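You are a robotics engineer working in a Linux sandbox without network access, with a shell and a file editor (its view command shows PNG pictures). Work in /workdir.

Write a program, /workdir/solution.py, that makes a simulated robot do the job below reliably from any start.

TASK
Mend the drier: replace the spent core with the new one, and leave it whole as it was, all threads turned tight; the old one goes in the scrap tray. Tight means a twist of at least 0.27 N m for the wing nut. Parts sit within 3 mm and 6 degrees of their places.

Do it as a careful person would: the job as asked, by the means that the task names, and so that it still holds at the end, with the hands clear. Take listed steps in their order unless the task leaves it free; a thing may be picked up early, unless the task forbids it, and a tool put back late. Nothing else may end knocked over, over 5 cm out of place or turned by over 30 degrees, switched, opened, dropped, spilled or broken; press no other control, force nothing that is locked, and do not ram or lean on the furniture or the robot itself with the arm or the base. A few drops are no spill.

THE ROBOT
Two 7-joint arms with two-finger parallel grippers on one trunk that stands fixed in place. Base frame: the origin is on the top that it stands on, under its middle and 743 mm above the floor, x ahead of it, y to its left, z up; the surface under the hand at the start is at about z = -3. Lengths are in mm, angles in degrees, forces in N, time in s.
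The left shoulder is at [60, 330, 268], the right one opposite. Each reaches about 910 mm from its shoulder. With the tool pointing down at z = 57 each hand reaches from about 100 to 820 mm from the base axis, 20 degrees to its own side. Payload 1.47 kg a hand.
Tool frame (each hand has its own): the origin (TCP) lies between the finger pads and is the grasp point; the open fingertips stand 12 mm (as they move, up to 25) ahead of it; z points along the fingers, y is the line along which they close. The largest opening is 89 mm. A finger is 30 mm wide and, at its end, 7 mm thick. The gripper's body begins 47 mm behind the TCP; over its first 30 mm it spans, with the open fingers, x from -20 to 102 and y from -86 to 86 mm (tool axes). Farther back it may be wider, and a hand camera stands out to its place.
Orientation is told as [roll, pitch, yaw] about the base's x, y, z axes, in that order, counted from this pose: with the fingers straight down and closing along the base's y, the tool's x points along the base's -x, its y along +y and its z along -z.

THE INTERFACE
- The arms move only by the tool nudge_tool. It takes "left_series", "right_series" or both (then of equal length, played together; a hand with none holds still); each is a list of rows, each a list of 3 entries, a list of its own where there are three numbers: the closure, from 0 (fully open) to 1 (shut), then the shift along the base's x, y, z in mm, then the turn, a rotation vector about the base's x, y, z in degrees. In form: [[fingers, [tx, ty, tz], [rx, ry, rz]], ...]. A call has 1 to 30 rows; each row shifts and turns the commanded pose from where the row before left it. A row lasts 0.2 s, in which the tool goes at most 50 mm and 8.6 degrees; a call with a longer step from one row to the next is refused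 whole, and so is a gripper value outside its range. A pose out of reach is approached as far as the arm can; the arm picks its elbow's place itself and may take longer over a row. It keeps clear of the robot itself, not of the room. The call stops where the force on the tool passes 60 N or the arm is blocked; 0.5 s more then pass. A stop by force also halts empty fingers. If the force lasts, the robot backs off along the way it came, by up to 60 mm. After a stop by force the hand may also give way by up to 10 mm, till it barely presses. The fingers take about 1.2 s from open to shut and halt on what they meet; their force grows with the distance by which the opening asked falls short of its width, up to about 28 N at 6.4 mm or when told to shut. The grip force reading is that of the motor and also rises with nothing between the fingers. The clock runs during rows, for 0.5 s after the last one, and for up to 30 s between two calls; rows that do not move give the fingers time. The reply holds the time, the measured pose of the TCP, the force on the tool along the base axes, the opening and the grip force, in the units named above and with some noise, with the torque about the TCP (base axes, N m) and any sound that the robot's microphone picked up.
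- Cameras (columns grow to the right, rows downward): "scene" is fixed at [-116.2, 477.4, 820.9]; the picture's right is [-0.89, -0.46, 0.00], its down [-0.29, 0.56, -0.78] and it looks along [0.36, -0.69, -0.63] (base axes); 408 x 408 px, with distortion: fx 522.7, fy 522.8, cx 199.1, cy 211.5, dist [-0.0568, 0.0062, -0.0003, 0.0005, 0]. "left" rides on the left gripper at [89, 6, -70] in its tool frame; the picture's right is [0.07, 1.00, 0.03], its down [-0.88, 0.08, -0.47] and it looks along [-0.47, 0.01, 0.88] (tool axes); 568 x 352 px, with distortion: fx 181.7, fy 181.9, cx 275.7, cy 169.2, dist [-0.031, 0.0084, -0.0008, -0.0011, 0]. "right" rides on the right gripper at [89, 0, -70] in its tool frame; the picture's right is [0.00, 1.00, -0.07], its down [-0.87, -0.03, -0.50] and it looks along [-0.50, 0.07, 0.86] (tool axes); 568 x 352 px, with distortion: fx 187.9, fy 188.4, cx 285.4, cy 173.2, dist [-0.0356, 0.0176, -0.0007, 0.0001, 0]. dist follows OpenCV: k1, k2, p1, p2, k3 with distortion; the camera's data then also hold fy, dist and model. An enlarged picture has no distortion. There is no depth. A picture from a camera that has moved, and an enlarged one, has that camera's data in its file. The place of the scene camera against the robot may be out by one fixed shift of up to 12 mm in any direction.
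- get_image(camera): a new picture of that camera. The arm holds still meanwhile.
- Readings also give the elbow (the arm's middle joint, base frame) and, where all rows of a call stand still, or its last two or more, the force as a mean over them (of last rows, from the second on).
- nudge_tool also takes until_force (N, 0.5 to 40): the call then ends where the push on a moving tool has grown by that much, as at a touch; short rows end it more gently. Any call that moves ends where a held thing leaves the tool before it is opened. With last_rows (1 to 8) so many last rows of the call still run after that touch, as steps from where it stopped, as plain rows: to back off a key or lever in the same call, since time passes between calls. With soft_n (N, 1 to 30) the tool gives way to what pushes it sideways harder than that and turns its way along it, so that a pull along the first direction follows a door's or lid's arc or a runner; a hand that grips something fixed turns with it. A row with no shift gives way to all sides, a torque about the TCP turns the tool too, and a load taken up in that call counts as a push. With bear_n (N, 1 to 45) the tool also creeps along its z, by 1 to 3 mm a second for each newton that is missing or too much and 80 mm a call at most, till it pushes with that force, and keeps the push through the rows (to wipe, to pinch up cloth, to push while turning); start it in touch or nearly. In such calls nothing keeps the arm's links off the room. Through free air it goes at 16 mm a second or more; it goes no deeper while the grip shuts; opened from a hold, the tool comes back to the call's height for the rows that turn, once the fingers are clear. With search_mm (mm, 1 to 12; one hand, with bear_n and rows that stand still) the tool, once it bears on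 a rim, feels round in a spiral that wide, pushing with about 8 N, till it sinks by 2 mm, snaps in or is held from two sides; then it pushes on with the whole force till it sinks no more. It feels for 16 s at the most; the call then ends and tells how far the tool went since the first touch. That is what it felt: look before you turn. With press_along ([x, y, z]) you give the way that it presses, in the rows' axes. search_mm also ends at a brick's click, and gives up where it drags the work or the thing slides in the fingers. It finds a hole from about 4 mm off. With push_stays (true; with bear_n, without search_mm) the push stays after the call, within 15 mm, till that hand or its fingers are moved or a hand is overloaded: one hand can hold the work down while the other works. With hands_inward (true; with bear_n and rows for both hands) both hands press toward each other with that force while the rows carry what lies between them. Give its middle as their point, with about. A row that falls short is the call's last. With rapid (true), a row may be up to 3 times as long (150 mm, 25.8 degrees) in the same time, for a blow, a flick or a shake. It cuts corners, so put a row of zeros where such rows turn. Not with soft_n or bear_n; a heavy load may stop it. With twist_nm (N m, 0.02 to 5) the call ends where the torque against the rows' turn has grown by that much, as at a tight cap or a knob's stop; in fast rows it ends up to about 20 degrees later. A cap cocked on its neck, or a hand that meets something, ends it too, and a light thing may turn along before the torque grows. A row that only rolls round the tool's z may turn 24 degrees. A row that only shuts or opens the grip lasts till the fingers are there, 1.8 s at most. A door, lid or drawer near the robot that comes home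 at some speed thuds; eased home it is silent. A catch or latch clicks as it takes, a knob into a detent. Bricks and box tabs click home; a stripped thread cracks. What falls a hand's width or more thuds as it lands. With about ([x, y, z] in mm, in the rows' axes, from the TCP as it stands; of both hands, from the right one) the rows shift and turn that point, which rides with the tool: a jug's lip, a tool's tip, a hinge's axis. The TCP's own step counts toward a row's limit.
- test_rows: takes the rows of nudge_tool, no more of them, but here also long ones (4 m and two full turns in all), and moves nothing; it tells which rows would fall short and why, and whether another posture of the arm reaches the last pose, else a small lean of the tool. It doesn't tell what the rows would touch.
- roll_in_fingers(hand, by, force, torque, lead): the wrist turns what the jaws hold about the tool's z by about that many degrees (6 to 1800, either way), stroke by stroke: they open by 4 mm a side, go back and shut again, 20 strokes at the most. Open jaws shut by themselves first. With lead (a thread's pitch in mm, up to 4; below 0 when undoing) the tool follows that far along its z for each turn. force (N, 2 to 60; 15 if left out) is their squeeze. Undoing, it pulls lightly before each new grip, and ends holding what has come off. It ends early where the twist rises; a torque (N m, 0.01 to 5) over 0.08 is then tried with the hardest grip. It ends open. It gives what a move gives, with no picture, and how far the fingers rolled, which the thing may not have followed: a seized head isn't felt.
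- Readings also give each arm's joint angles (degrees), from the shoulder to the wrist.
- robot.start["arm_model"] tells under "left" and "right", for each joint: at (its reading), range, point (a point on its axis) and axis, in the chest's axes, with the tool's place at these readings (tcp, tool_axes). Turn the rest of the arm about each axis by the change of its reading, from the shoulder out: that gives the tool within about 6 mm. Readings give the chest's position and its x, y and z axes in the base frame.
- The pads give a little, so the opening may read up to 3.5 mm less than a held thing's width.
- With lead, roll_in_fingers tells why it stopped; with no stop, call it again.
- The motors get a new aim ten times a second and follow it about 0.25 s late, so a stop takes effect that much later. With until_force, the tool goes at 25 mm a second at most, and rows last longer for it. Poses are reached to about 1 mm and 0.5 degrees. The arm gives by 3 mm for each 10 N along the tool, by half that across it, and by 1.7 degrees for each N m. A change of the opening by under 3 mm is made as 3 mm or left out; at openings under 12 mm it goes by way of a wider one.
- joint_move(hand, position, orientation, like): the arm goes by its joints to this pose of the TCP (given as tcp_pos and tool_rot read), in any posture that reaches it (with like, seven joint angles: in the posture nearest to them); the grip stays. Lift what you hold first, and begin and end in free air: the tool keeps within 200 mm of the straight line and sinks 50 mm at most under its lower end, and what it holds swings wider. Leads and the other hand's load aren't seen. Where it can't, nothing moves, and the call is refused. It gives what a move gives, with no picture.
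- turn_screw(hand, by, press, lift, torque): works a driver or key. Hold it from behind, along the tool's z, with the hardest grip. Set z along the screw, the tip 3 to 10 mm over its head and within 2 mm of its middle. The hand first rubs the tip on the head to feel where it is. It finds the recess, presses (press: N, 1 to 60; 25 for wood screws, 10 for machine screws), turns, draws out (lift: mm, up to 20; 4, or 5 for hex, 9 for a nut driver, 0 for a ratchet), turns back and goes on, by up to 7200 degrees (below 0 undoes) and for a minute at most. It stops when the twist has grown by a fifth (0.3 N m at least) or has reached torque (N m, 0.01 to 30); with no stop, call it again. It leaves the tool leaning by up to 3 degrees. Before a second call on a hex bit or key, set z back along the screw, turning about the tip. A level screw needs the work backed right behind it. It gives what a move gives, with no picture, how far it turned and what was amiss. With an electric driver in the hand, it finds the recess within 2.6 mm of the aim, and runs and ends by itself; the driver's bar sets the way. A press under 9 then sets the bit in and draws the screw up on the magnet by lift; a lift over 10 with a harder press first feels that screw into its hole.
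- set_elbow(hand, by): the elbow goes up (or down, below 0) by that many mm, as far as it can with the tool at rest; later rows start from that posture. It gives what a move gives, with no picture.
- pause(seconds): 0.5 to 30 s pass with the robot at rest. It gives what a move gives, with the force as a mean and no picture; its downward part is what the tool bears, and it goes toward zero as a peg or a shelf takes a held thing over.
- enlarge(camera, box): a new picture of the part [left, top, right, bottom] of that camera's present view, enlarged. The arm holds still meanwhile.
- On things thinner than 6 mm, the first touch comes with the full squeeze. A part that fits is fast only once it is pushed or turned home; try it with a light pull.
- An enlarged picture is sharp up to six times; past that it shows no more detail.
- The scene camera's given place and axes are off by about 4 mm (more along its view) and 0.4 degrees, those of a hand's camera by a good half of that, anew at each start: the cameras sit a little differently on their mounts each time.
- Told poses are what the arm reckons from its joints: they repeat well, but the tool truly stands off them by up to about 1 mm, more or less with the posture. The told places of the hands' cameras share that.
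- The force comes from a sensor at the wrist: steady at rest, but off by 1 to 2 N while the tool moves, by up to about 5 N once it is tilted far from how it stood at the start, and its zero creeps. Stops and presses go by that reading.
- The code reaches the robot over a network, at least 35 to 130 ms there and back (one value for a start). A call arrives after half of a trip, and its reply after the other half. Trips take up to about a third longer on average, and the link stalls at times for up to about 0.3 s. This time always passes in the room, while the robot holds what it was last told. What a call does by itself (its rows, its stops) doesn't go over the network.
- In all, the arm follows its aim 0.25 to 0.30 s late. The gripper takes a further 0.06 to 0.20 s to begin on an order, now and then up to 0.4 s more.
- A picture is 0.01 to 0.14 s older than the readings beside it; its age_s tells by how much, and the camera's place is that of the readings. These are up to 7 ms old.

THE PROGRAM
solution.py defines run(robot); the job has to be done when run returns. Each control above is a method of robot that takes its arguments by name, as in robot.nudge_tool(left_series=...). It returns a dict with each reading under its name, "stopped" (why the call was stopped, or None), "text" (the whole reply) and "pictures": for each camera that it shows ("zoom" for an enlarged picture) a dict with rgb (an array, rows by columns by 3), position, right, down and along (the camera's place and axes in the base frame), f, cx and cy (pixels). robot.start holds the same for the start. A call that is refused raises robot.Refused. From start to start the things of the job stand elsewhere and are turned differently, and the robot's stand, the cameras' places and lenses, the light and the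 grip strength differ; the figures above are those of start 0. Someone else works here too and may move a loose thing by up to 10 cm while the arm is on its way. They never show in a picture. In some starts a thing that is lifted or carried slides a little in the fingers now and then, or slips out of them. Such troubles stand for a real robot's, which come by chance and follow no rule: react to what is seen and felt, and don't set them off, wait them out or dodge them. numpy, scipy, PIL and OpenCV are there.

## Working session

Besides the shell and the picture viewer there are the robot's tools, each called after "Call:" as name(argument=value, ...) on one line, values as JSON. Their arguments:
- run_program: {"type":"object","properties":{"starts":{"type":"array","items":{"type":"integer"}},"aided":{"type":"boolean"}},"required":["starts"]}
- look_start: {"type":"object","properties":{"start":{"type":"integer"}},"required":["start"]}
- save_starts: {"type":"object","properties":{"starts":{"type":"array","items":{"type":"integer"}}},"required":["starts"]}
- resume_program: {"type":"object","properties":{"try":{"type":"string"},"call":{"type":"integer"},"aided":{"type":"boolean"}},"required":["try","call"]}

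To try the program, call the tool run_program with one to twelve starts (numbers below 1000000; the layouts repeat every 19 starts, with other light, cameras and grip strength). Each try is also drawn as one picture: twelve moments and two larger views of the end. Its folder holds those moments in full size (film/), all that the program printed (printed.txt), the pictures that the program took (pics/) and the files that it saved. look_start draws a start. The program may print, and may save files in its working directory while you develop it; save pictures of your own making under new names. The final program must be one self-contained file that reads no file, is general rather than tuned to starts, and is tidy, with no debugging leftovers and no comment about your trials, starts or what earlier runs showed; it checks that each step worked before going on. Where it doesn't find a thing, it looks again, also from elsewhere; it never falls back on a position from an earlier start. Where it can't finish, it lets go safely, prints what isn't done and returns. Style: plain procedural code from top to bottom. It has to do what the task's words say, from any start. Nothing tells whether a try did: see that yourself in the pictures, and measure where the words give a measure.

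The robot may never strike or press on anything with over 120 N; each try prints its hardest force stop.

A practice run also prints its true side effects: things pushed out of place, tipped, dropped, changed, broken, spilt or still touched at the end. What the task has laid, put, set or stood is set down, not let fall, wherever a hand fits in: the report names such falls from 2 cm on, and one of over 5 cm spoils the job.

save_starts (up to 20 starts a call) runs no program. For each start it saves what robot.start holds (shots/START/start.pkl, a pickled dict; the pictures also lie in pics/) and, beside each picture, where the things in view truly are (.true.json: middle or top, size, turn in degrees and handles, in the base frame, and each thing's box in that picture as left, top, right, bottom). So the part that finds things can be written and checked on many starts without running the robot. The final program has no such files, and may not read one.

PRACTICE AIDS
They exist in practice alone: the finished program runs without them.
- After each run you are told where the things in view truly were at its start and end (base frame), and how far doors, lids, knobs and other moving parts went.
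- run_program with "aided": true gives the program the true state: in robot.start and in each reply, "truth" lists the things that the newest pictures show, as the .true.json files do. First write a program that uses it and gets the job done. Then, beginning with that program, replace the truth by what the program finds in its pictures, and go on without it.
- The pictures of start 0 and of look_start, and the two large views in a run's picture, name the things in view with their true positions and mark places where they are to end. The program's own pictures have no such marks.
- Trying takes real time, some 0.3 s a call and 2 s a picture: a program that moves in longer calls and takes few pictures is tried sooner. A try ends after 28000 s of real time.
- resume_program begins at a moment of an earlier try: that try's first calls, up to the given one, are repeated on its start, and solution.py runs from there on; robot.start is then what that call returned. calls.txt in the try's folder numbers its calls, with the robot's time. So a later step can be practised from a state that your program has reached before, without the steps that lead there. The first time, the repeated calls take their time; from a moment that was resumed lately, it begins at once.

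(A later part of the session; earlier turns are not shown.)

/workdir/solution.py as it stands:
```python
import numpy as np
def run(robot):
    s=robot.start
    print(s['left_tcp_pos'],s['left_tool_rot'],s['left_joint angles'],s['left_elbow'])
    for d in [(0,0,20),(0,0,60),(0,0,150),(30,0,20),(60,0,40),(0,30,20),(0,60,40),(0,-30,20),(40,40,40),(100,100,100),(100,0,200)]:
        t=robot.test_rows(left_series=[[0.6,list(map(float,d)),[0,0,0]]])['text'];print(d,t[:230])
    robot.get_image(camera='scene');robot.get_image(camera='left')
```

```bash
cd /workdir && cat src/a_shapes.py
```

```text
"""Replace the spent core of a filter drier.

The left hand does the work and its camera does the looking. Every thing is a set of convex
solids. The edges of these solids are fitted to the pictures, and the same solids keep the hand
clear of the things. Lengths are in mm and angles in degrees; a pose is a 4 x 4 matrix.
"""
from contextlib import suppress
from itertools import product
from types import SimpleNamespace

import cv2
import numpy as np
from numpy.linalg import inv, norm
from scipy.ndimage import maximum_filter1d
from scipy.spatial import ConvexHull, KDTree
from scipy.spatial.transform import Rotation

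UP = np.array([0.0, 0.0, 1.0])
SHOULDER = np.array([60.0, 330.0])
WRIST_BACK, WRIST_ASIDE = 247.0, 76.0  # where the forearm ends, as seen from the TCP
WIDEST = 89.0
PAST_WINGS = 52.0  # the opening at which the fingers pass round a nut's wings
HIGH = 360.0  # the hand is clear of the parts here, however they lie
TIGHT = 0.42  # N m
SURE = 0.08  # the least score of a fit that is believed
STATIONS = [(280, -40, 400), (200, -130, 400), (420, 60, 400), (380, -200, 420), (280, 160, 400)]

# The drier at its nominal size; heights count from the seat that core and shell stand on.
SEAT_HEIGHT = 43.0
ROD_SPREAD = 62.3
ROD_TOP = 130.0
FLANGE_TOP = 119.3
CORE_LENGTH = 86.4
PEG_LENGTH = 9.0
PITCH = 1.5

# Colours as (hue, tolerance of the hue, least saturation, most saturation).
GREEN = (145, 35, 0.3, 1)
RED = (355, 30, 0.55, 1)
BRASS = (43, 18, 0.55, 1)
CREAM = (43, 25, 0.16, 0.5)
BROWN = (28, 28, 0.22, 0.5)
STEEL = (0, 180, 0.001, 0.27)
GREY = (0, 180, 0.001, 0.15)

work = SimpleNamespace()


class Mishap(Exception):
    """A step has gone wrong; the job goes on once the things have been looked at again."""


class Trouble(Exception):
    """The job cannot go on."""


# ---------------------------------------------------------------- geometry

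def pose(at=(0, 0, 0), turn=(0, 0, 0)):
    matrix = np.eye(4)
    matrix[:3, :3] = cv2.Rodrigues(np.radians(turn))[0]
    matrix[:3, 3] = at
    return matrix


def yawed(angle):
    return pose(turn=UP * angle)


def raised(matrix, by):
    return pose(UP * by) @ matrix


def apply(matrix, points):
    return points @ matrix[:3, :3].T + matrix[:3, 3]


def unit(vectors):
    return vectors / (norm(vectors, axis=-1, keepdims=True) + 1e-12)


def turn_of(matrix):
    return Rotation.from_matrix(matrix[:3, :3]).as_rotvec(degrees=True)


def tilt_of(matrix):
    return np.degrees(np.arccos(np.clip(matrix[2, 2], -1, 1)))


def bearing(vector):
    return np.degrees(np.arctan2(vector[1], vector[0]))


def wrapped(angle, period=360):
    return (angle + period / 2) % period - period / 2


def box(xs, ys, zs):
    return np.array(list(product(xs, ys, zs)), float)


def ring(radius, z, x=0.0, y=0.0, sides=24):
    angles = np.linspace(0, 2 * np.pi, sides + 1)
    return np.c_[x + radius * np.sin(angles), y + radius * np.cos(angles), np.full(sides + 1, z)]


def lathe(profile, x=0.0, y=0.0, sides=24):
    return np.vstack([ring(radius, z, x, y, sides)[:-1] for radius, z in profile])


def cylinder(radius, zs, x=0.0, y=0.0, sides=24):
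    return lathe([(radius, z) for z in zs], x, y, sides)


def slab(half_x, half_y, corner, zs):
    centres = product((corner - half_x, half_x - corner), (corner - half_y, half_y - corner))
    return np.vstack([cylinder(corner, zs, x, y, 20) for x, y in centres])


def planes_of(solid):
    return np.unique(ConvexHull(solid).equations.round(5), axis=0)


def distance(hulls, points):
    """How far each point lies at least from the nearest solid; below zero inside."""
    return np.min([(points @ hull[:, :3].T + hull[:, 3]).max(1) for hull in hulls], axis=0)


def hidden(hulls, points, eye):
    """Which points the solids hide from the eye."""
    rays = eye - points
    covered = np.zeros(len(points), bool)
    for hull in hulls:
        rate = rays @ hull[:, :3].T + 1e-9
        crossing = -(points @ hull[:, :3].T + hull[:, 3] + 0.05) / rate
        covered |= np.where(rate < 0, crossing, 0.004).max(1) < np.where(rate > 0, crossing, 1).min(1)
    return covered


def surface(solid, spacing):
    """Points all over a solid's faces."""
    points = []
    for corners in solid[ConvexHull(solid).simplices]:
        steps = int(norm(corners - np.roll(corners, 1, 0), axis=1).max() / spacing) + 1
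        a, b = np.triu_indices(steps + 1)
        points.append(np.c_[a, b - a, steps - b] @ corners / steps)
    points = np.vstack([solid] + points)
    return points[np.unique((points / spacing).round(), axis=0, return_index=True)[1]]


def edge_samples(start, end, left, right, sharp, spacing):
    """Rows of point, tangent, the normals of both faces, sharpness and weight along an edge."""
    length = norm(end - start) / spacing
    count = max(1, round(length))
    return [np.r_[start + share * (end - start), unit(end - start), left, right, sharp, length / count]
            for share in (np.arange(count) + 0.5) / count]


def make_shape(solids, spacing, lines=(), fillers=()):
    """Edge samples and surface points of convex solids.

    Lines are drawn on the faces, each as (points, normals); fillers take up room but show no edge.
    """
    edges = []
    for solid in solids:
        hull = ConvexHull(solid)
        normals = hull.equations[:, :3]
        for face, corner in product(range(len(normals)), range(3)):
            other = hull.neighbors[face, corner]
            flatness = normals[face] @ normals[other]
            if other > face and flatness < 0.9999:
                start, end = solid[np.delete(hull.simplices[face], corner)]
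                edges += edge_samples(start, end, normals[face], normals[other], flatness < 0.92, spacing)
    solids = list(solids) + list(fillers)
    hulls, corners, samples = [planes_of(solid) for solid in solids], np.vstack(solids), np.array(edges)
    samples = samples[sum(distance([hull], samples[:, :3]) < 0.1 for hull in hulls) < 2]
    for points, normals in lines:
        for start, end, normal in zip(points, points[1:], np.broadcast_to(normals, points.shape)):
            samples = np.vstack([samples] + edge_samples(start, end, normal, normal, True, spacing))
    centre = (corners.min(0) + corners.max(0)) / 2
    return SimpleNamespace(
        points=samples[:, :3], tangents=samples[:, 3:6], left=samples[:, 6:9], right=samples[:, 9:12],
        sharp=samples[:, 12] > 0, weights=samples[:, 13], solids=solids, hulls=hulls, corners=corners,
        centre=centre, radius=norm(corners - centre, axis=1).max(), outlines={},
        cloud=np.vstack([surface(solid, 2.5 * spacing) for solid in solids]))


# ---------------------------------------------------------------- the things and the hand

def nut_shape():
    """The wings lie along x."""
    wing = [(6.6, 2.1), (13.2, 3.9), (21, 12.3), (21, 22.9), (16.1, 26.2), (6.6, 15.4)]
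    wings = [np.vstack([box([side * x], [-2.7, 2.7], [z]) for x, z in wing]) for side in (-1, 1)]
    hub = lathe([(9.1, 0), (8.9, 11.5), (7.7, 13.3)])
    return make_shape([hub] + wings, 0.8, [(ring(4.35, 13.3), UP), (ring(4.35, 0), -UP)])


def shell_shape():
    """The ears lie along x; two flats of the hexagon face them."""
    flange = (113.4, FLANGE_TOP)
    hexagon = lathe([(13.6, FLANGE_TOP), (13.6, 145)], sides=6)
    solids = [cylinder(35.5, (0, flange[0]), sides=40), cylinder(36.4, flange, sides=40), hexagon,
              cylinder(6.4, (145, 151.5))]
    lines = [(ring(32.5, 0), -UP)]
    for side in (-1, 1):
        solids.append(cylinder(13.7, flange, side * ROD_SPREAD))
        solids.append(np.vstack([box([side * 24], [-24.3, 24.3], flange), box([side * 62], [-11.2, 11.2], flange)]))
        lines.append((ring(4.7, FLANGE_TOP, side * ROD_SPREAD), UP))
        arc = np.radians(np.r_[-43.5:43.5:13j, 43.5:-43.5:13j, -43.5])
        normals = np.c_[np.sin(arc), side * np.cos(arc), 0 * arc]
        label = 35.8 * normals + np.outer([48.1] * 13 + [81.4] * 13 + [48.1], UP)
        lines.append((label, normals))
    return make_shape(solids, 2, lines)


def core_shape():
    body = cylinder(26.6, (0.2, CORE_LENGTH - 0.6), sides=32)
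    return make_shape([body], 1.5, [(ring(11.7, CORE_LENGTH), UP), (ring(11.7, 0), -UP)])


def plate_shape():
    """A disc with the peg below and the spring above."""
    peg = lathe([(8.6, 0.9), (11.2, 5), (11.2, 9.6)])
    solids = [peg, cylinder(25.7, (9.6, 12.8), sides=32), cylinder(14, (12.8, 32))]
    return make_shape(solids, 1, [(ring(11.3, 32), UP)])


def base_shape():
    """The rods and the pipes lie along x."""
    solids = [slab(92.4, 65.3, 13.7, (-SEAT_HEIGHT, -39.6)), slab(77.7, 43.6, 27, (-9, -0.5)),
              cylinder(41.4, (-0.5, 8.3), sides=40), lathe([(10.5, 8.3), (8.6, 17)])]
    for side in (-1, 1):
        solids.append(lathe([(4.05, -0.5), (4.05, 128.6), (3, ROD_TOP)], side * ROD_SPREAD, sides=20))
        along_x = pose((0, 0, -22.7), (0, side * 90, 0))
        solids += [apply(along_x, cylinder(12.7, (96.8, 111.4))), apply(along_x, cylinder(11, (30, 96.8)))]
    bolts = [cylinder(7, (-39.6, -32.5), x, y, 12) for x, y in product((-78, 78), (-49.2, 49.2))]
    return make_shape(solids, 2, [(ring(37.9, 8.3, sides=40), UP)], [cylinder(36, (-39.6, -9))] + bolts)


def tray_shape():
    walls = [box([side * 75, side * 71], [-71, 71], [0, 35]) for side in (-1, 1)]
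    walls += [box([-75, 75], [side * 75, side * 71], [0, 35]) for side in (-1, 1)]
    floor = box([-70.5, 70.5], [-70.5, 70.5], [4.2])[[0, 1, 3, 2, 0]]
    return make_shape(walls, 2.5, [(floor, UP)], [box([-70, 70], [-70, 70], [0, 4])])


def leaflet_shape():
    """A folded card that stands like a tent, its ridge along x; the hand keeps well off the ridge."""
    foot = box([-209, 209], [-96, 96], [0])
    shape = make_shape([np.vstack([foot, box([-209, 209], [53], [264])])], 4)
    shape.cloud = surface(np.vstack([foot, box([-220, 220], [40, 60], [280])]), 8)
    return shape


def finger_advance(opening):
    """How far the linkage has carried the fingers forward at this opening."""
    return np.sqrt(55 ** 2 - (opening / 2 - 9.03) ** 2) - 42.04


def finger_poses(opening):
    return [yawed(angle) @ pose((0, opening / 2, finger_advance(opening))) for angle in (0, 180)]


def finger_shape():
    """Pad, plate and rib; y counts outward from the pad's face."""
    layers = (14.6, 10.6, 2.5, (0, 1.95)), (15.9, 11.3, 3, (1.95, 6.9)), (7.8, 4.9, 7.3, (6.9, 13.9))
    solids = [slab(half, 20, corner, ys)[:, [0, 2, 1]] + UP * (tip - 20) for half, tip, corner, ys in layers]
    link = np.vstack([box([-10, 10], [12], [-60, -25]), box([-10, 10], [45], [-75, -45])])
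    return make_shape(solids, 1.5, fillers=[box([-17, 17], [-1, 18], [-60, -24]), link])


def hand_solids(opening):
    """The room that hand and wrist take up, in the tool's frame."""
    face, tip, knee = opening / 2, finger_advance(opening), 53 + 0.39 * opening
    solids = []
    for side in np.array([1, 1, 1]), np.array([1, -1, 1]):
        solids += [side * box([-16, 16], [face, face + 7], [tip - 30, tip + 11.3]),
                   side * box([-8, 8], [face, face + 14], [tip - 30, tip + 5]),
                   side * box([-17, 17], [face, face + 18], [tip - 45, tip - 24]),
                   side * np.vstack([box([-10, 10], [face + 14], [-80, tip - 22]), box([-10, 10], [knee], [-80, -35])])]
    camera = box([-10, 22], [-18, 18], [-32, 8]) + work.mount[:3, 3]
    return solids + [np.vstack([box([-23, 23], [-52, 52], [-47]), box([-38, 38], [-52, 52], [-155, -85])]),
                     np.vstack([camera, box([25], [-12, 12], [-100, -65])]),
                     box([-56, 0], [-25, 25], [-122, -83]),
                     cylinder(48, (-300, -155), sides=8)]


def trunk_shape():
    """The arms' pedestals, the parked right shoulder and the foot of the camera mast, in the base frame."""
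    solids = [cylinder(56, (-14, 0), -5), cylinder(51, (0, 105), -5), box([-110, 28], [-31, 31], [105, 138]),
              box([-62, -15], [-22, 22], [138, 330]), cylinder(52, (225, 330), 10, -305)]
    for y, top in (-330, 330), (330, 230):
        solids += [box([-6, 126], [y - 76, y + 76], [-14, 0]), cylinder(66, (0, top), 60, y)]
    return make_shape(solids, 3.2)


def make_thing(name, shape, colour=GREY, fallen=(), period=180):
    """Fallen are the ways it can lie, as (tilt, roll); period is the yaw after which it looks the same."""
    thing = SimpleNamespace(name=name, shape=shape, colour=colour, rests=[(0, 0), *fallen], period=period,
                            size=np.ones(3), pose=None, clues=[], in_doubt=True, set_down=False,
                            shade=np.nan, unseen_at=np.full(3, np.inf), tried_grasps=[])
    work.things.append(thing)
    return thing


def sized(thing, at=None):
    """The matrix that takes a thing's shape into the room."""
    return (thing.pose if at is None else at) @ np.diag([*thing.size, 1])


def middle(thing, at=None):
    return apply(sized(thing, at), thing.shape.centre)


def lowest(thing, at=None):
    return apply(sized(thing, at), thing.shape.corners)[:, 2].min()


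def highest(thing):
    return apply(sized(thing), thing.shape.corners)[:, 2].max()


def others(*things):
    """All further things whose places are known."""
    return [other for other in work.things if other.pose is not None and all(other is not thing for thing in things)]
```

```bash
cd /workdir && cat mk.sh dev/debug.py dev/sub.py; ls runs | tail -15; ls runs/037_start1
```

```text
#!/bin/sh
# mk.sh [extra dev files] : builds solution.py
cd /workdir; cat src/*.py "$@" > solution.py; python3 -c "import ast;ast.parse(open('solution.py').read())"; wc -l solution.py


# ======== debug wrapper (development only)
import pickle as _pk, time as _tm, traceback as _tb
_D = SimpleNamespace(n=0, depth=0, truth={}, clock=0, stop=None, touched=set(), tw=[], elbow=450)
np.set_printoptions(precision=1, suppress=True, linewidth=200)
_TN = {"shell": "drier shell"}
def _desc(t):
    if getattr(t, 'pose', None) is None: return t.name + ' ?'
    s = '%s %s foot %.1f yaw %.1f tilt %.1f' % (t.name, middle(t), t.pose[2, 3], bearing(t.pose[:3, 0]), tilt_of(t.pose))
    L = _D.truth.get(_TN.get(t.name, t.name))
    if L:
        x = min(L, key=lambda x: norm(np.array(x['centre']) - middle(t)))
        s += ' | true %s foot %s yaw %s tilt %s' % ([int(a) for a in x['centre']], x.get('foot_top_z', [None])[0], x['yaw'], x['tilt'])
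    return s
_LOG = []
def _say(*a):
    with open('log.txt', 'a') as f: print('%6.1f %s' % (_D.clock, ' ' * _D.depth), *a, file=f)
class _Proxy:
    def __init__(s, r): s.r = r; s.start = r.start; s.Refused = r.Refused; s.calls = 0
    def __getattr__(s, name):
        def f(**k):
            r = getattr(s.r, name)(**k); s.calls += 1
            if 'clock' in r: _D.clock = r['clock']
            if r.get('pictures') and r.get('truth'):
                T = {}
                for t in r['truth']:
                    if 'centre' in t: T.setdefault(t['name'], []).append(t)
                for n, L in T.items():
                    for t in L:
                        O = _D.truth.get(n, [])
                        h = getattr(work, 'held', None)
                        if O and len(O) >= len(L) + (n == 'wing nut' and len(L) == 1) and min(norm(np.array(o['centre']) - t['centre']) for o in O) > 8 and n not in _D.touched: _say('MOVED', n, [o['centre'] for o in O], t['centre'], t['yaw'], t['tilt'])
                    if not (h and _TN.get(h.name, h.name) == n): _D.touched.discard(n)
                _D.truth.update(T)
            if getattr(work, 'held', None): _D.touched.add(_TN.get(work.held.name, work.held.name))
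            if 'left_elbow' in r and r['left_elbow'][2] < _D.elbow - 30: _D.elbow = r['left_elbow'][2]; _say('elbow', r['left_elbow'], r['left_joint angles'])
            if name == 'joint_move' and k['hand'] == 'left': _say('straight', work.reading['left_joint angles'], r['left_joint angles'], r['stopped'] or '')
            if name == 'nudge_tool' and abs(r['left_ft_torque'][2]) > .1 and not r['stopped']: _D.tw.append('%.0f:%.2f' % (r['left_tool_rot'][2], r['left_ft_torque'][2]))
            if name == 'nudge_tool' and (r['stopped'] or 'search_mm' in k or norm(r['left_contact_force']) > 14):
                ex = [l for l in r['text'].split('\n') if not l.startswith(('left', 'right', 'chest', 'clock'))]
                _say('.', {a: b for a, b in k.items() if 'series' not in a}, r['left_tcp_pos'], r['left_tool_rot'][2], 'F', r['left_contact_force'], 'Tz', r['left_ft_torque'][2], 'w', r['left_gripper_width'], (r['stopped'] or '').split('): ')[-1][:40], ex if 'search_mm' in k else '')
            if name == 'test_rows' and 'every row' not in r['text']: _D.short = getattr(_D, 'short', 0) + 1; (_D.short % 10 == 1) and _say('x', r['text'][:130])
            return r
        return f
_make_view = make_view
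def make_view(picture, opening, gain=1):
    v = _make_view(picture, opening, gain); v.n = _D.n
    d = dict(picture); d['rgb'] = cv2.imencode('.png', picture['rgb'])[1]
    d.update(opening=opening, gain=gain, truth=dict(_D.truth), clock=_D.clock, calls=work.robot.calls, work={k: getattr(work, k, None) for k in ('mount', 'told_mount', 'table', 'grey', 'grip', 'tool', 'wrist', 'closure', 'lens', 'edge', 'gain')},
             things=[(t.pose, t.size) for t in work.things], held=[t is work.held for t in work.things])
    _pk.dump(d, open('v%03d.pkl' % _D.n, 'wb')); _D.n += 1
    return v
def _wrap(name):
    g = globals()[name]
    def f(*a, **k):
        n0 = _D.n; _D.depth += 1; t0 = _tm.process_time(); held = getattr(work, 'held', None)
        try: r = g(*a, **k)
        finally: _D.depth -= 1
        t = a[0] if a and hasattr(a[0], 'shape') and hasattr(a[0], 'name') else held
        vs = [v.n for v in a[1]] if len(a) > 1 and isinstance(a[1], list) and a[1] and hasattr(a[1][0], 'n') else list(range(n0, _D.n))
        _say(name, '->', np.round(r, 2) if isinstance(r, float) else (r if not isinstance(r, (list, np.ndarray, SimpleNamespace)) else ''), _desc(t) if t else '', 'v%d-%d' % (vs[0], vs[-1]) if vs else '',
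             ('grip %s %s' % (work.grip[:3, 3], work.grip[:2, 2] * 57.3)) if name == 'look_in_hand' else '', 'q %.2f l %.2f' % (_D.q, _D.l) if name in ('identify', 'still_there', 'look_in_hand') else '', 'c%d cpu %.1f' % (work.robot.calls, _tm.process_time() - t0))
        if name == 'turn_tight': _say('  twists', *_D.tw[-14:]); _D.tw = []
        if name in ('pick', 'lower_onto'): _say('  tool', work.tool[:3, 3], 'yaw %.0f lean' % yaw_of(work.tool), lean_of(work.tool)[:2], 'wrist %.0f w %.1f' % (work.wrist, work.opening))
        if name == 'measure_drier':
            m = inv(work.told_mount) @ work.mount; _say('  mount', m[:3, 3], turn_of(m), 'size %.3f table %.1f' % (work.base.size[0], work.table), _desc(work.shell))
        if name == 'survey': _say('  edge', bearing(work.edge), work.edge[2], 'gain', 100 * work.gain, 'grey', work.grey)
        if name == _D.stop: raise Trouble('debug stop')
        return r
    globals()[name] = f
_D.q = _D.l = 0
_fit, _likeness = fit, likeness
def fit(*a, **k):
    r = _fit(*a, **k); l = _likeness(a[0], a[1], a[0].pose)[0]
    if getattr(_D, 'key', None) != (a[1][0].n if a[1] else 0, id(a[0])) or r * l > _D.q * _D.l: _D.q, _D.l = r, l
    _D.key = (a[1][0].n if a[1] else 0, id(a[0])); return r
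_fws = fit_with_size
def fit_with_size(*a, **k):
    r = _fws(*a, **k); l = _likeness(a[0], a[1], a[0].pose)[0]
    if getattr(_D, 'key', None) != (a[1][0].n if a[1] else 0, id(a[0])) or r * l > _D.q * _D.l: _D.q, _D.l = r, l
    _D.key = (a[1][0].n if a[1] else 0, id(a[0])); return r
for _n in 'find_on_table measure_drier survey identify still_there hunt pick look_in_hand lower_onto straddle take_nut_off put_nut_on turn_tight tighten_nut'.split():
    if _n in globals(): _wrap(_n)
_print = print
def print(*a, **k):
    _print(*a, **k)
    if 'file' not in k: _say('PRINT', *a)
_run = run
def run(robot):
    try: _run(_Proxy(robot))
    except Exception: _tb.print_exc(); print(_tb.format_exc())
    _say('END real %.0f cpu %.0f pictures %d' % (_tm.time() - _T0, _tm.process_time(), _D.n))
_T0 = _tm.time()
def sub(p,a,b):
    p='/workdir/'+p;s=open(p).read();assert s.count(a)==1,(p,s.count(a),a);open(p,'w').write(s.replace(a,b))
def fn(p,name,new):
    """replace a whole top-level function"""
    import re
    p='/workdir/'+p;s=open(p).read();i=s.index('\ndef %s('%name)+1;m=re.search(r'\n\n\n(?=\S)',s[i:]);j=i+m.start()+1 if m else len(s)
    open(p,'w').write(s[:i]+new.strip('\n')+'\n'+s[j:] if new else s[:i]+s[j+2:])
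035_start8
035_start9
036_start5
037_start0
037_start1
037_start10
037_start12
037_start13
037_start14
037_start16
037_start17
037_start18
037_start3
037_start4
037_start5
calls.txt
film
film.png
log.txt
pics
printed.txt
solution.py
v000.pkl
v001.pkl
v002.pkl
v003.pkl
v004.pkl
v005.pkl
v006.pkl
v007.pkl
v008.pkl
v009.pkl
v010.pkl
v011.pkl
v012.pkl
v013.pkl
v014.pkl
v015.pkl
v016.pkl
v017.pkl
v018.pkl
v019.pkl
v020.pkl
v021.pkl
v022.pkl
v023.pkl
v024.pkl
v025.pkl
v026.pkl
v027.pkl
v028.pkl
v029.pkl
v030.pkl
v031.pkl
v032.pkl
v033.pkl
v034.pkl
v035.pkl
v036.pkl
v037.pkl
v038.pkl
v039.pkl
v040.pkl
v041.pkl
v042.pkl
v043.pkl
v044.pkl
v045.pkl
v046.pkl
v047.pkl
v048.pkl
v049.pkl
v050.pkl
v051.pkl
v052.pkl
v053.pkl
v054.pkl
v055.pkl
v056.pkl
v057.pkl
v058.pkl
v059.pkl
v060.pkl
v061.pkl
v062.pkl
v063.pkl
v064.pkl
v065.pkl
v066.pkl
v067.pkl
v068.pkl
v069.pkl
v070.pkl
v071.pkl
v072.pkl
v073.pkl
v074.pkl
v075.pkl
v076.pkl
v077.pkl
v078.pkl
v079.pkl
v080.pkl
v081.pkl
v082.pkl
v083.pkl
v084.pkl
v085.pkl
v086.pkl
v087.pkl
v088.pkl
v089.pkl
v090.pkl
v091.pkl
v092.pkl
v093.pkl
v094.pkl
v095.pkl
v096.pkl
v097.pkl
v098.pkl
v099.pkl
v100.pkl
v101.pkl
v102.pkl
v103.pkl
v104.pkl
v105.pkl
v106.pkl
v107.pkl
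v108.pkl
v109.pkl
v110.pkl
v111.pkl
v112.pkl
v113.pkl
v114.pkl
v115.pkl
v116.pkl
v117.pkl
v118.pkl
v119.pkl
v120.pkl
v121.pkl
v122.pkl
v123.pkl
v124.pkl
v125.pkl
v126.pkl
v127.pkl
v128.pkl
v129.pkl
v130.pkl
v131.pkl
v132.pkl
v133.pkl
v134.pkl
v135.pkl
v136.pkl
v137.pkl
v138.pkl
v139.pkl
v140.pkl
v141.pkl
v142.pkl
v143.pkl
v144.pkl
v145.pkl
v146.pkl
v147.pkl
v148.pkl
v149.pkl
v150.pkl
v151.pkl
v152.pkl
v153.pkl
v154.pkl
v155.pkl
v156.pkl
v157.pkl
v158.pkl
v159.pkl
v160.pkl
v161.pkl
v162.pkl
v163.pkl
v164.pkl
v165.pkl
v166.pkl
v167.pkl
v168.pkl
v169.pkl
v170.pkl
v171.pkl
v172.pkl
v173.pkl
v174.pkl
v175.pkl
v176.pkl
v177.pkl
v178.pkl
v179.pkl
v180.pkl
v181.pkl
v182.pkl
v183.pkl
v184.pkl
v185.pkl
v186.pkl
v187.pkl
v188.pkl
v189.pkl
v190.pkl
v191.pkl
v192.pkl
v193.pkl
v194.pkl
v195.pkl
v196.pkl
v197.pkl
v198.pkl
v199.pkl
v200.pkl
v201.pkl
v202.pkl
v203.pkl
v204.pkl
v205.pkl
v206.pkl
v207.pkl
v208.pkl
v209.pkl
v210.pkl
v211.pkl
v212.pkl
v213.pkl
v214.pkl
v215.pkl
v216.pkl
v217.pkl
v218.pkl
v219.pkl
v220.pkl
v221.pkl
v222.pkl
v223.pkl
v224.pkl
v225.pkl
v226.pkl
v227.pkl
v228.pkl
v229.pkl
v230.pkl
v231.pkl
v232.pkl
v233.pkl
v234.pkl
v235.pkl
```

```bash
cd /workdir && ./mk.sh && for r in runs/037_*; do echo $r $(grep -a ' edge ' $r/log.txt | cut -c1-70); done; grep -a -n "find_on_table\|mount" runs/037_start1/log.txt runs/037_start10/log.txt runs/037_start17/log.txt | cut -c1-220; grep -a -n "60 N\|force" runs/037_start1/log.txt | cut -c1-260; cat src/b_vision.py
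```

```text
1768 solution.py
runs/037_start0 25.9 edge 3.0000000000000004 705.0 gain [92.8 96.3 94. ] grey [11
runs/037_start1 32.3 edge 7.0 605.0 gain [92.5 90.1 96.9] grey [127.5 127.3 130.8
runs/037_start10 32.6 edge -7.0 610.0 gain [93.1 97.8 91.2] grey [109.1 119. 121.
runs/037_start12 27.1 edge 4.0 775.0 gain [114.2 114.8 115.4] grey [106.3 107.4 10
runs/037_start13 25.8 edge -3.0000000000000004 730.0 gain [101.6 89.8 96. ] grey
runs/037_start14 28.5 edge -1.0 705.0 gain [100.9 111.9 101.4] grey [136.2 135.3 1
runs/037_start16 28.1 edge -1.0 725.0 gain [ 90.5 101.9 98. ] grey [140.4 150.8 1
runs/037_start17 25.7 edge 5.0 650.0 gain [107.2 112.1 105.5] grey [114.6 129. 12
runs/037_start18 29.2 edge -4.0 760.0 gain [105. 105.1 103.5] grey [152.8 155.7 1
runs/037_start3 26.7 edge 7.0 780.0 gain [94.4 96.5 94.9] grey [149.8 155.4 163.8
runs/037_start4 26.7 edge 4.0 780.0 gain [104.7 102.6 106.1] grey [125.7 127.5 12
runs/037_start5 42.8 edge 4.0 725.0 gain [ 95.7 101.6 100.2] grey [115.3 109.1 10
runs/037_start1/log.txt:2:  19.3   find_on_table -> 0.61 shell [167.1 -76.5 110.2] foot 35.7 yaw 95.1 tilt 0.0 | true [167, -75, 110] foot 39.0 yaw -84.0 tilt 0 v0-3   c13 cpu 4.6
runs/037_start1/log.txt:6:  32.3     mount [-1.8  1.5 -0.3] [ 0.3 -0.1 -0.1] size 0.967 table -3.0 shell [166.9 -75.  111.9] foot 38.6 yaw 96.2 tilt 0.0 | true [167, -75, 110] foot 39.0 yaw -84.0 tilt 0
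runs/037_start1/log.txt:7:  32.3   find_on_table -> 0.83 leaflet [ 434.2 -306.6  127.3] foot -1.8 yaw -79.7 tilt 0.0 | true [433, -306, 126] foot -3.0 yaw -80.0 tilt 0 v0-11   c28 cpu 50.0
runs/037_start1/log.txt:8:  32.3   find_on_table -> 0.6 scrap tray [313.   85.8  10.7] foot -5.2 yaw 87.9 tilt 0.0 | true [312, 83, 15] foot -3.0 yaw -92.0 tilt 0 v0-11   c28 cpu 9.6
runs/037_start1/log.txt:9:  32.3   find_on_table -> 0.91 new core [  62.4 -168.3   36.4] foot -5.2 yaw -2.3 tilt 0.0 | true [63, -168, 39] foot -3.0 yaw -174.0 tilt 0 v0-11   c28 cpu 11.3
runs/037_start1/log.txt:224:1567.7   . {'twist_nm': 0.12} [172.9, -135.1, 192.3] 152.1 F [1.3, 1.6, -0.7] Tz -0.04 w 5.2 the torque grew by the amount asked; the 
runs/037_start1/log.txt:241:1731.6   . {'twist_nm': 0.12} [160.6, -15.1, 193.8] 85.6 F [0.7, 1.3, -0.8] Tz 0.04 w 5.2 the torque grew by the amount asked; the 
runs/037_start10/log.txt:2:  18.9   find_on_table -> 0.8 shell [ 151.1 -110.9  110.9] foot 37.5 yaw 82.9 tilt 0.0 | true [152, -111, 110] foot 39.0 yaw -97.0 tilt 0 v0-3   c13 cpu 4.2
runs/037_start10/log.txt:6:  32.6     mount [-1.7  0.8  0.4] [ 0.2  0.3 -0.1] size 0.959 table -2.0 shell [ 151.5 -111.1  111.8] foot 39.2 yaw 83.2 tilt 0.0 | true [152, -111, 110] foot 39.0 yaw -97.0 tilt 0
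runs/037_start10/log.txt:7:  32.6   find_on_table -> 0.89 leaflet [ 379.9 -365.3  125.9] foot -0.2 yaw -117.0 tilt 0.0 | true [380, -367, 124] foot -3.0 yaw -117.0 tilt 0 v0-11   c28 cpu 50.1
runs/037_start10/log.txt:8:  32.6   find_on_table -> 0.66 scrap tray [137.9 146.2  13.7] foot -2.6 yaw 114.6 tilt 0.0 | true [138, 148, 15] foot -3.0 yaw -66.0 tilt 0 v0-11   c28 cpu 8.8
runs/037_start10/log.txt:9:  32.6   find_on_table -> 0.9 new core [  46.1 -217.3   37.6] foot -3.6 yaw 1.0 tilt 0.0 | true [46, -218, 39] foot -3.0 yaw -98.0 tilt 0 v0-11   c28 cpu 10.7
runs/037_start10/log.txt:151:1253.2   . {'twist_nm': 0.12} [144.2, -170.8, 191.8] 108.1 F [0.0, 1.3, 0.3] Tz -0.12 w 5.1 the torque grew by the amount asked; the 
runs/037_start10/log.txt:169:1421.4   . {'twist_nm': 0.12} [158.7, -52.3, 192.3] -156.8 F [0.1, 0.8, 0.5] Tz -0.09 w 5.1 the torque grew by the amount asked; the 
runs/037_start17/log.txt:2:  12.8   find_on_table -> 0.84 shell [ 216.1 -117.2  112.7] foot 39.8 yaw 94.7 tilt 0.0 | true [216, -118, 109] foot 38.0 yaw -85.0 tilt 0 v0-3   c13 cpu 4.4
runs/037_start17/log.txt:6:  25.7     mount [-0.7  0.1 -1.2] [ 0.2  0.1 -0.2] size 0.967 table -3.4 shell [ 215.7 -118.   111.4] foot 38.2 yaw 94.9 tilt 0.0 | true [216, -118, 109] foot 38.0 yaw -85.0 tilt 0
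runs/037_start17/log.txt:7:  25.7   find_on_table -> 0.88 leaflet [ 541.1 -431.9  124.5] foot -2.9 yaw -89.5 tilt 0.0 v0-11   c28 cpu 48.8
runs/037_start17/log.txt:8:  25.7   find_on_table -> 0.79 scrap tray [365.1 111.6  13.2] foot -3.9 yaw 31.4 tilt 0.0 | true [367, 108, 14] foot -4.0 yaw -59.0 tilt 0 v0-11   c28 cpu 9.9
runs/037_start17/log.txt:9:  25.7   find_on_table -> 0.96 new core [ 392.4 -137.2   35.8] foot -5.8 yaw 2.4 tilt 0.0 | true [393, -138, 38] foot -4.0 yaw 68.0 tilt 0 v0-11   c28 cpu 11.0
19: 219.3   . {'until_force': 4.5} [173.2, -135.7, 202.3] -104.8 F [-0.2, -0.3, 0.4] Tz 0.03 w 5.2 the force on the tool changed by as much 
22: 238.9    . {'until_force': 5} [294.7, -50.0, 37.6] -80.0 F [-0.2, 0.3, 0.6] Tz 0.0 w 5.2 the force on the tool changed by as much 
31: 382.1    . {'until_force': 5} [161.0, 114.8, 36.3] -119.7 F [0.4, 0.1, 0.9] Tz 0.0 w 5.2 the force on the tool changed by as much 
41: 418.2   . {'until_force': 14} [355.5, 295.6, 140.4] -169.8 F [0.5, 0.5, -8.1] Tz 0.01 w 22.8 the force on the tool changed by as much 
79: 697.3   . {'until_force': 5} [473.6, 4.7, 21.7] -108.5 F [0.7, 0.5, 0.9] Tz -0.01 w 40.4 the force on the tool changed by as much 
88: 737.5   . {'until_force': 5} [475.0, 233.1, 21.4] -90.3 F [-0.3, 0.7, 1.3] Tz -0.01 w 40.4 the force on the tool changed by as much 
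99: 805.1   . {'until_force': 5} [473.7, 9.7, 28.7] -148.7 F [0.8, 0.7, 0.9] Tz -0.01 w 38.0 the force on the tool changed by as much 
109: 854.9   . {'until_force': 5} [235.3, 289.0, 20.4] 89.2 F [0.5, 0.3, 2.4] Tz -0.02 w 48.8 the force on the tool changed by as much 
120: 907.5   . {'until_force': 5} [313.0, 79.5, 76.9] 79.7 F [0.4, 0.5, -1.2] Tz 0.0 w 52.8 the force on the tool changed by as much 
136: 994.0  . {} [480.9, 272.6, 111.1] 61.0 F [-1.2, 1.7, 1.3] Tz -0.01 w 88.8 the force on the tool passed its limit a 
137: 994.0  PRINT Mishap: the hand was stopped in row 11 (left hand): the force on the tool passed its limit at 60 N (the readings are from after the stop); the commanded pose is now the measured one.
143:1042.2  . {} [481.3, 273.0, 111.8] 60.9 F [0.9, 0.2, 0.6] Tz -0.02 w 88.8 the force on the tool passed its limit a 
144:1042.2  PRINT Mishap: the hand was stopped in row 11 (left hand): the force on the tool passed its limit at 79 N (the readings are from after the stop); the commanded pose is now the measured one.
150:1091.3  . {} [480.4, 266.6, 112.5] 59.6 F [0.8, -0.4, -0.1] Tz -0.02 w 88.8 the force on the tool passed its limit a 
151:1091.3  PRINT Mishap: the hand was stopped in row 11 (left hand): the force on the tool passed its limit at 60 N (the readings are from after the stop); the commanded pose is now the measured one.
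171:1221.0   . {'until_force': 5} [490.5, 80.8, 30.0] 90.0 F [1.0, -0.1, -2.3] Tz -0.06 w 52.8 the force on the tool changed by as much 
179:1261.6   . {'until_force': 5} [182.7, 188.5, 48.7] -171.0 F [0.5, 1.3, -2.2] Tz -0.16 w 52.4 the force on the tool changed by as much 
190:1310.7   . {'until_force': 5} [166.7, -75.8, 115.6] 75.9 F [1.1, 0.5, -2.6] Tz -0.01 w 53.2 the force on the tool changed by as much 
198:1347.3   . {'until_force': 5} [166.8, -76.5, 152.6] -144.0 F [1.6, 1.6, -0.3] Tz 0.0 w 26.8 the force on the tool changed by as much 
208:1389.2   . {'until_force': 14} [167.3, -74.6, 181.8] -173.7 F [1.0, 1.2, -8.3] Tz 0.01 w 22.8 the force on the tool changed by as much 
216:1423.9    . {'until_force': 5} [173.2, -135.0, 201.9] -84.1 F [1.0, 0.6, 0.2] Tz -0.02 w 5.2 the force on the tool changed by as much 
235:1624.8    . {'until_force': 5} [160.2, -14.1, 202.7] -64.1 F [1.1, 1.4, -0.5] Tz 0.03 w 5.2 the force on the tool changed by as much 


# ---------------------------------------------------------------- seeing

def camera_pose(picture):
    matrix = pose(picture["position"])
    matrix[:3, :3] = Rotation.from_matrix(np.c_[picture["right"], picture["down"], picture["along"]]).as_matrix()
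    return matrix


def lens_of(picture):
    return SimpleNamespace(focal=np.array([picture["f"], picture.get("fy", picture["f"])]),
                           centre=np.array([picture["cx"], picture["cy"]]),
                           dist=picture.get("dist"), size=np.array(picture["rgb"].shape[1::-1]))


def project(lens, points):
    """Pixels of points that are given in the camera's frame."""
    flat = points[..., :2] / np.maximum(points[..., 2:], 5)
    if lens.dist is not None:
        k1, k2, p1, p2, k3 = lens.dist
        r2 = np.minimum((flat ** 2).sum(-1, keepdims=True), 4.5)
        flat = flat * (1 + r2 * (k1 + r2 * (k2 + r2 * k3)) + 2 * flat @ [[p2], [p1]]) + r2 * [p2, p1]
    return lens.centre + lens.focal * flat


def in_picture(lens, pixels):
    return ((pixels > 3) & (pixels < lens.size - 4)).all(-1)


def make_view(picture, opening, gain=1):
    """A picture with the tool's pose, the fingers in it and the pixels that the hand leaves free."""
    tool = camera_pose(picture) @ inv(work.told_mount)
    view = SimpleNamespace(tool=tool, lens=lens_of(picture), maps={},
                           image=cv2.GaussianBlur(np.float32(gain * picture["rgb"]), (0, 0), 0.8),
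                           free=np.ones(picture["rgb"].shape[:2], np.uint8))
    view.fingers = [SimpleNamespace(shape=work.finger, size=np.ones(3), pose=tool @ at) for at in finger_poses(opening)]
    mask_out(view, tool, hand_solids(opening)[:9])
    return view


def mask_out(view, matrix, solids, margin=0):
    """Leave these solids, and a margin of pixels round them, out of searches."""
    for solid in solids:
        pixels = project(view.lens, apply(to_camera(view) @ matrix, solid))
        pixels = np.vstack([pixels + shift for shift in product((-margin, margin), repeat=2)])
        cv2.fillConvexPoly(view.free, cv2.convexHull(pixels.astype(np.int32)), 0)


def to_camera(view):
    return inv(view.tool @ work.mount)


def outline(shape, eye):
    """Numbers of the edge samples that show from the eye, which is given in the shape's frame."""
    rays = eye - shape.points
    left, right = (rays * shape.left).sum(1) > 0, (rays * shape.right).sum(1) > 0
    chosen = np.flatnonzero((left != right) | (shape.sharp & left))
    return chosen[~hidden(shape.hulls, shape.points[chosen], eye)]


def in_sight(view, points, things):
    """Which points of the room are in the picture and not behind one of the things."""
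    eye = (view.tool @ work.mount)[:3, 3]
    seen = in_picture(view.lens, project(view.lens, apply(to_camera(view), points)))
    for thing in things:
        off_ray = norm(np.cross(unit(points - eye), middle(thing) - eye), axis=1)
        near = np.flatnonzero(seen & (off_ray < thing.shape.radius * thing.size.max()))
        if len(near):
            back = inv(sized(thing))
            seen[near] = ~hidden(thing.shape.hulls, apply(back, points[near]), apply(back, eye))
    return seen


def edge_pixels(view, matrix, points, tangents):
    """Pixels of edge samples and the edges' normals in the picture."""
    pixels = project(view.lens, apply(matrix, points))
    along = unit(project(view.lens, apply(matrix, points + 0.05 * tangents)) - pixels)
    return pixels, along[:, ::-1] * [-1, 1]


def match_edges(view, thing, reach):
    """For each visible edge sample, the likeliest edge of the picture within reach pixels."""
    shape, matrix = thing.shape, to_camera(view) @ sized(thing)
    chosen = outline(shape, inv(matrix)[:3, 3])
    in_front = [other for other in others() + view.fingers if other is not thing]
    chosen = chosen[in_sight(view, apply(sized(thing), shape.points[chosen]), in_front)]
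    if len(chosen) < 5:
        return None
    pixels, normals = edge_pixels(view, matrix, shape.points[chosen], shape.tangents[chosen])
    offsets = np.arange(-reach - 1, reach + 1.1, 0.5)
    profile = 0
    for aside in (-3, -1.5, 0, 1.5, 3):
        grid = (pixels + aside * normals[:, ::-1] * [-1, 1])[:, None] + normals[:, None] * offsets[:, None]
        profile += cv2.remap(view.image, np.float32(grid), None, cv2.INTER_LINEAR, borderMode=cv2.BORDER_REPLICATE)
    slope = norm(profile[:, 2:] - profile[:, :-2], axis=2) / 5
    before, here, after, offsets = slope[:, :-2], slope[:, 1:-1], slope[:, 2:], offsets[2:-2]
    peak = (here > before) & (here >= after)
    best = np.arange(len(chosen)), (peak * here / (here + 10) * np.exp(-(offsets / reach) ** 2)).argmax(1)
    fraction = 0.25 * (before - after)[best] / np.minimum((before - 2 * here + after)[best], -1e-6)
    found = pixels + normals * (offsets[best[1]] + np.clip(fraction, -0.25, 0.25))[:, None]
    return SimpleNamespace(view=view, thing=thing, points=shape.points[chosen], normals=normals, found=found,
                           weights=shape.weights[chosen], trust=(peak * here ** 2 / (here ** 2 + 25))[best])


def misses(matches):
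    return np.concatenate([
        ((project(m.view.lens, apply(to_camera(m.view) @ sized(m.thing), m.points)) - m.found) * m.normals).sum(1)
        for m in matches])


def adjust(pairs, place, spreads, reaches):
    """Bring things onto the edges in views, given as pairs; returns the share of the edges that fit.

    place(numbers) sets the poses; the numbers are expected at zero, give or take their spreads.
    """
    numbers, prior = np.zeros(len(spreads)), np.diag(8 / np.square(spreads))
    for reach in reaches:
        place(numbers)
        matches = [match for match in (match_edges(view, thing, reach) for view, thing in pairs) if match]
        if not matches:
            return 0.0
        weights = np.concatenate([match.weights for match in matches])
        trust = np.concatenate([match.trust for match in matches])
        miss, rates = misses(matches), []
        for nudge in 1e-3 * np.eye(len(numbers)):
            place(numbers + nudge)
            rates.append((misses(matches) - miss) / 1e-3)
        rates, step = np.array(rates), 0 * numbers
        for _ in range(6):
            pull = rates * weights * trust / (1 + ((miss + step @ rates) * 3 / reach) ** 2) ** 2
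            step = -np.linalg.solve(pull @ rates.T + prior, pull @ miss + prior @ numbers)
        numbers += step
    place(numbers)
    return weights[(abs(miss + step @ rates) < 1.3) & (trust > 0.25)].sum() / (weights.sum() + 5)


def fit(thing, views, spreads=(10, 10, 10, 10, 10, 10), reaches=(8, 6, 4, 3, 2.5), axes=np.eye(4)):
    """Refine a thing's pose; spreads are for shifts along the axes and for turns round them."""
    pivot = axes.copy()
    pivot[:3, 3] = middle(thing)
    start = inv(pivot) @ thing.pose

    def place(numbers):
        thing.pose = pivot @ pose(numbers[:3], numbers[3:]) @ start

    return adjust([(view, thing) for view in views], place, spreads, reaches)


def fit_with_size(thing, views, stretches, reaches=(10, 8, 6, 4, 3, 2.5)):
    """Refine place, yaw and size of a thing on the table; each stretch is a way in which it may grow."""
    start, size = thing.pose, thing.size

    def place(numbers):
        thing.pose = start @ pose(numbers[:3], UP * numbers[3])
        thing.size = size + numbers[4:] @ np.array(stretches) / 100

    return adjust([(view, thing) for view in views], place, [20, 20, 1.5, 10] + [5] * len(stretches), reaches)


def edge_maps(view, shrink):
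    """For eight directions, how well an edge runs that way near each pixel of the shrunk picture."""
    if shrink not in view.maps:
        image = cv2.resize(view.image, None, fx=1 / shrink, fy=1 / shrink, interpolation=cv2.INTER_AREA)
        slope = (cv2.Sobel(image, -1, 1, 0) + 1j * cv2.Sobel(image, -1, 0, 1)) / 8
        doubled = (slope ** 2).sum(2) / ((abs(slope) ** 2).sum(2) + 12)
        maps = np.array([np.maximum((doubled * np.exp(-0.25j * np.pi * k)).real, 0) ** 2 for k in range(8)], np.float32)
        view.maps[shrink] = np.array([cv2.GaussianBlur(one, (0, 0), 0.8) for one in maps - maps.mean(0)])
    return view.maps[shrink]


def colour_map(view, colour):
    """How much each pixel looks like the colour, the table counting as grey."""
    if colour not in view.maps:
        hue, saturation, value = cv2.split(cv2.cvtColor(view.image / work.grey, cv2.COLOR_RGB2HSV))
        like = np.clip(3 - 2 * abs(wrapped(hue - colour[0])) / colour[1], 0, 1) * (value > 0.15)
        like *= np.clip(2 * saturation / colour[2] - 0.7, 0, 1) * np.clip(1 + 8 * (colour[3] - saturation), 0, 1)
        view.maps[colour] = cv2.GaussianBlur(like, (0, 0), 1)
    return view.maps[colour]


def shade_of(thing, views):
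    """How bright a thing is in the views."""
    cloud, values = apply(sized(thing), thing.shape.cloud), []
    for view in views:
        seen = cloud[in_sight(view, cloud, others() + view.fingers)]
        column, line = project(view.lens, apply(to_camera(view), seen)).astype(int).T
        values += list(view.image[line, column, 1])
    return np.median(values) if values else np.nan


def sketch(shape, eye):
    """A few edge samples that stand for the outline as seen from about there."""
    key = (*(7 * unit(eye - shape.centre)).round(), round(3 * np.log(norm(eye - shape.centre))))
    if key not in shape.outlines:
        chosen = outline(shape, eye)
        lengths = np.cumsum(np.r_[0, shape.weights[chosen]])
        picks = np.searchsorted(lengths, (np.arange(64) + 0.5) / 64 * lengths[-1]) - 1
        shape.outlines[key] = chosen[picks] if len(chosen) else chosen
    return shape.outlines[key]


def likeness(thing, views, at, shifts=np.zeros((1, 3)), grain=1.5):
    """How well edges and colour bear out the thing at a pose under each shift; grain is the slack in mm."""
    shape, edges, colours, seen = thing.shape, 0, 0, np.full(len(shifts), 24.0)
    for view in views:
        matrix = to_camera(view) @ sized(thing, at)
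        away = apply(matrix, shape.centre)[2]
        if away < 40:
            continue
        chosen = sketch(shape, inv(matrix)[:3, 3])
        points, inward = shape.points[chosen], -unit(shape.left[chosen] + shape.right[chosen])
        pixels, normals = edge_pixels(view, matrix, points, shape.tangents[chosen])
        inward = project(view.lens, apply(matrix, points + 2 * inward)) - pixels
        way = (np.arctan2(normals[:, 1], normals[:, 0]) * 8 / np.pi).round().astype(int) % 8
        pixels = project(view.lens, apply(matrix, points) + (shifts @ to_camera(view)[:3, :3].T)[:, None])
        inside = in_picture(view.lens, pixels)
        column, line = np.clip(pixels + 0.5 + inward, 0, view.lens.size - 1).astype(int).transpose(2, 0, 1)
        inside &= view.free[line, column] > 0
        colours += (colour_map(view, thing.colour)[line, column] * inside).sum(1)
        shrink = int(np.clip(round(grain * view.lens.focal[0] / away / 2.5), 1, 8))
        maps = edge_maps(view, shrink)
        last = np.array(maps.shape[:0:-1]) - 1
        column, line = np.clip((pixels + 0.5) / shrink, 0, last).astype(int).transpose(2, 0, 1)
        edges += (maps[way, line, column] * inside).sum(1)
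        seen += np.where(inside.any(1), 0.7 * inside.sum(1) + 0.3 * len(chosen), 0)
    return edges / seen * (0.15 + np.minimum(1.3 * colours / seen, 0.85))


def search(thing, views, starts, span, rises=(0,)):
    """Shift each start pose level by up to span and up by the rises; returns (likeness, pose), the best first."""
    grain = max(2.0, thing.shape.radius / 16)
    steps = grain * np.arange(-np.ceil(span / grain), np.ceil(span / grain) + 1)
    shifts, found = box(steps, steps, rises), []
    for start in starts:
        scores = likeness(thing, views, start, shifts, grain)
        found.append((scores.max(), pose(shifts[scores.argmax()]) @ start))
    return best_first(found)


def best_first(entries):
    return sorted(entries, key=lambda entry: -entry[0])


def spun(thing, at):
    """The thing turned round its own axis into each pose that looks different."""
    return [at @ yawed(yaw) for yaw in range(0, thing.period, 10)]


def nearest_twin(thing, at, other):
    """Of the poses that look the same, the one that is turned least from the other pose."""
    return at @ yawed(thing.period * round(turn_of(inv(at) @ other)[2] / thing.period))


def resting(thing, turn, place, floor):
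    """The pose of a thing that is turned so and lies with its middle over the place."""
    at = pose(np.r_[place[:2] - middle(thing, turn)[:2], 0]) @ turn
    return raised(at, floor - lowest(thing, at))


def rest_poses(thing, rests, place, floor):
    """The thing in each of the rests and at each yaw that looks different."""
    poses = []
    for tilt, roll in rests:
        turn, period = pose(turn=(tilt, 0, 0)) @ yawed(roll), 360 if tilt % 180 else thing.period
        poses += [resting(thing, yawed(yaw) @ turn, place, floor) for yaw in range(0, period, 10)]
    return poses


def any_poses(thing, place):
    """The thing turned in all ways, with its middle at the place."""
    turns = [yawed(yaw) @ pose(turn=(tilt, 0, 0)) @ yawed(roll)
             for tilt in range(10, 180, 16)
             for yaw in np.arange(0, 360, 16 / np.sin(np.radians(tilt)))
             for roll in range(0, thing.period, 18)]
    return [pose(place - middle(thing, turn)) @ turn for turn in turns]


def table_grid(xs, ys, height=0.0, step=8):
    return box(np.arange(*xs, step), np.arange(*ys, step), [work.table + height])


def outside(places, things):
    """How far each place lies at least outside all the things."""
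    return np.min([distance(thing.shape.hulls, apply(inv(sized(thing)), places)) for thing in things]
                  + [np.full(len(places), np.inf)], axis=0)


def votes_at(places, views, maps, things):
    """The mean of the views' maps at each place that the things leave in sight."""
    votes, seen = 0, 0.5
    for view, values in zip(views, maps):
        pixels = project(view.lens, apply(to_camera(view), places))
        column, line = np.clip(pixels, 0, view.lens.size - 1).astype(int).T
        sight = in_sight(view, places, things) & (view.free[line, column] > 0)
        votes, seen = votes + sight * values[line, column], seen + sight
    return votes / seen


def likely_spots(thing, views, spots, height, count):
    """Those of the spots over which, at that height, the views show most of the thing's colour."""
    spots, maps = spots[outside(spots + height * UP, others(thing)) > min(0.4 * height, 15)], []
    for view in views:
        like = colour_map(view, thing.colour)
        if thing.colour in (STEEL, GREY):
            like = like * edge_maps(view, 1).max(0)
        blur = 0.25 * thing.shape.radius * view.lens.focal[0] / (view.tool[2, 3] + 70 - work.table - height)
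        maps.append(np.sqrt(cv2.GaussianBlur(like * view.free, (0, 0), blur)))
    votes, chosen = votes_at(spots + height * UP, views, maps, others(thing)), []
    while len(chosen) < count and votes.max() > 0.1:
        chosen.append(spots[votes.argmax()])
        votes[norm(spots - chosen[-1], axis=1) < 15 + 0.4 * thing.shape.radius] = 0
    return chosen


def sweep(thing, views, rests, spots, count):
    """Search the spots for a thing that rests on them; returns (likeness, pose) for those with most of its colour."""
    height = np.mean([middle(thing, at)[2] for at in rest_poses(thing, rests, np.zeros(3), 0)])
    return [search(thing, views, rest_poses(thing, rests, spot, spot[2]), 12 + 0.25 * thing.shape.radius)[0]
            for spot in likely_spots(thing, views, spots, height, count)]


def plausible(thing):
    """Whether a thing lies above the table, and not inside a fixture, a core, the tray's walls or its own twin."""
    cloud = apply(sized(thing), thing.shape.cloud)
    fixtures = [fixture for fixture in (work.base, work.leaflet, work.trunk) if fixture.pose is not None]
    certain = [other for other in others(thing) if not other.in_doubt]
    cores = [other for other in certain if other.shape is work.fresh.shape]
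    walls = [apply(sized(other), other.shape.cloud) for other in certain if other is work.tray]
    return (lowest(thing) > work.table - 8
            and outside(cloud, fixtures).min() > -8 and outside(cloud, cores).min() > -PEG_LENGTH - 5
            and all(outside(wall, [thing]).min() > -8 for wall in walls)
            and all(norm(middle(twin) - middle(thing)) > 14 for twin in others(thing) if twin.shape is thing.shape))


def bare_core(score):
    """Whether what fits the spring plate with that score is rather the end of a core, which looks much like it."""
    cores = [core for core in (work.spent, work.fresh) if core.pose is not None]
    return outside(middle(work.plate)[None], cores)[0] < (0 if score > 1.7 * SURE else 20)


def identify(thing, views, starts, span, rises=(0,)):
    """Fit a thing from the likeliest of the start poses; returns how well the views bear it out, or zero."""
    before, size, tried = thing.pose, thing.size, []
    results = [(SURE, before, size)]
    for _, start in search(thing, views, starts, span, rises)[:max(4, len(starts) // 4)]:
        turns = [norm(turn_of(inv(other) @ nearest_twin(thing, start, other))) for other in tried]
        if len(tried) < 8 and min(turns + [180]) > 15:
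            tried.append(start)
            thing.pose, thing.size = start, size
            if thing is work.tray:
                thing.pose = raised(start, work.table - lowest(thing))
            share = fit_with_size(thing, views, np.eye(3)) if thing is work.tray else fit(thing, views)
            score = share * likeness(thing, views, thing.pose)[0]
            if plausible(thing) and not (thing is work.plate and bare_core(score)):
                results.append((score, nearest_twin(thing, thing.pose, before), thing.size))
    score, thing.pose, thing.size = best_first(results)[0]
    return score if score > SURE else 0.0
```

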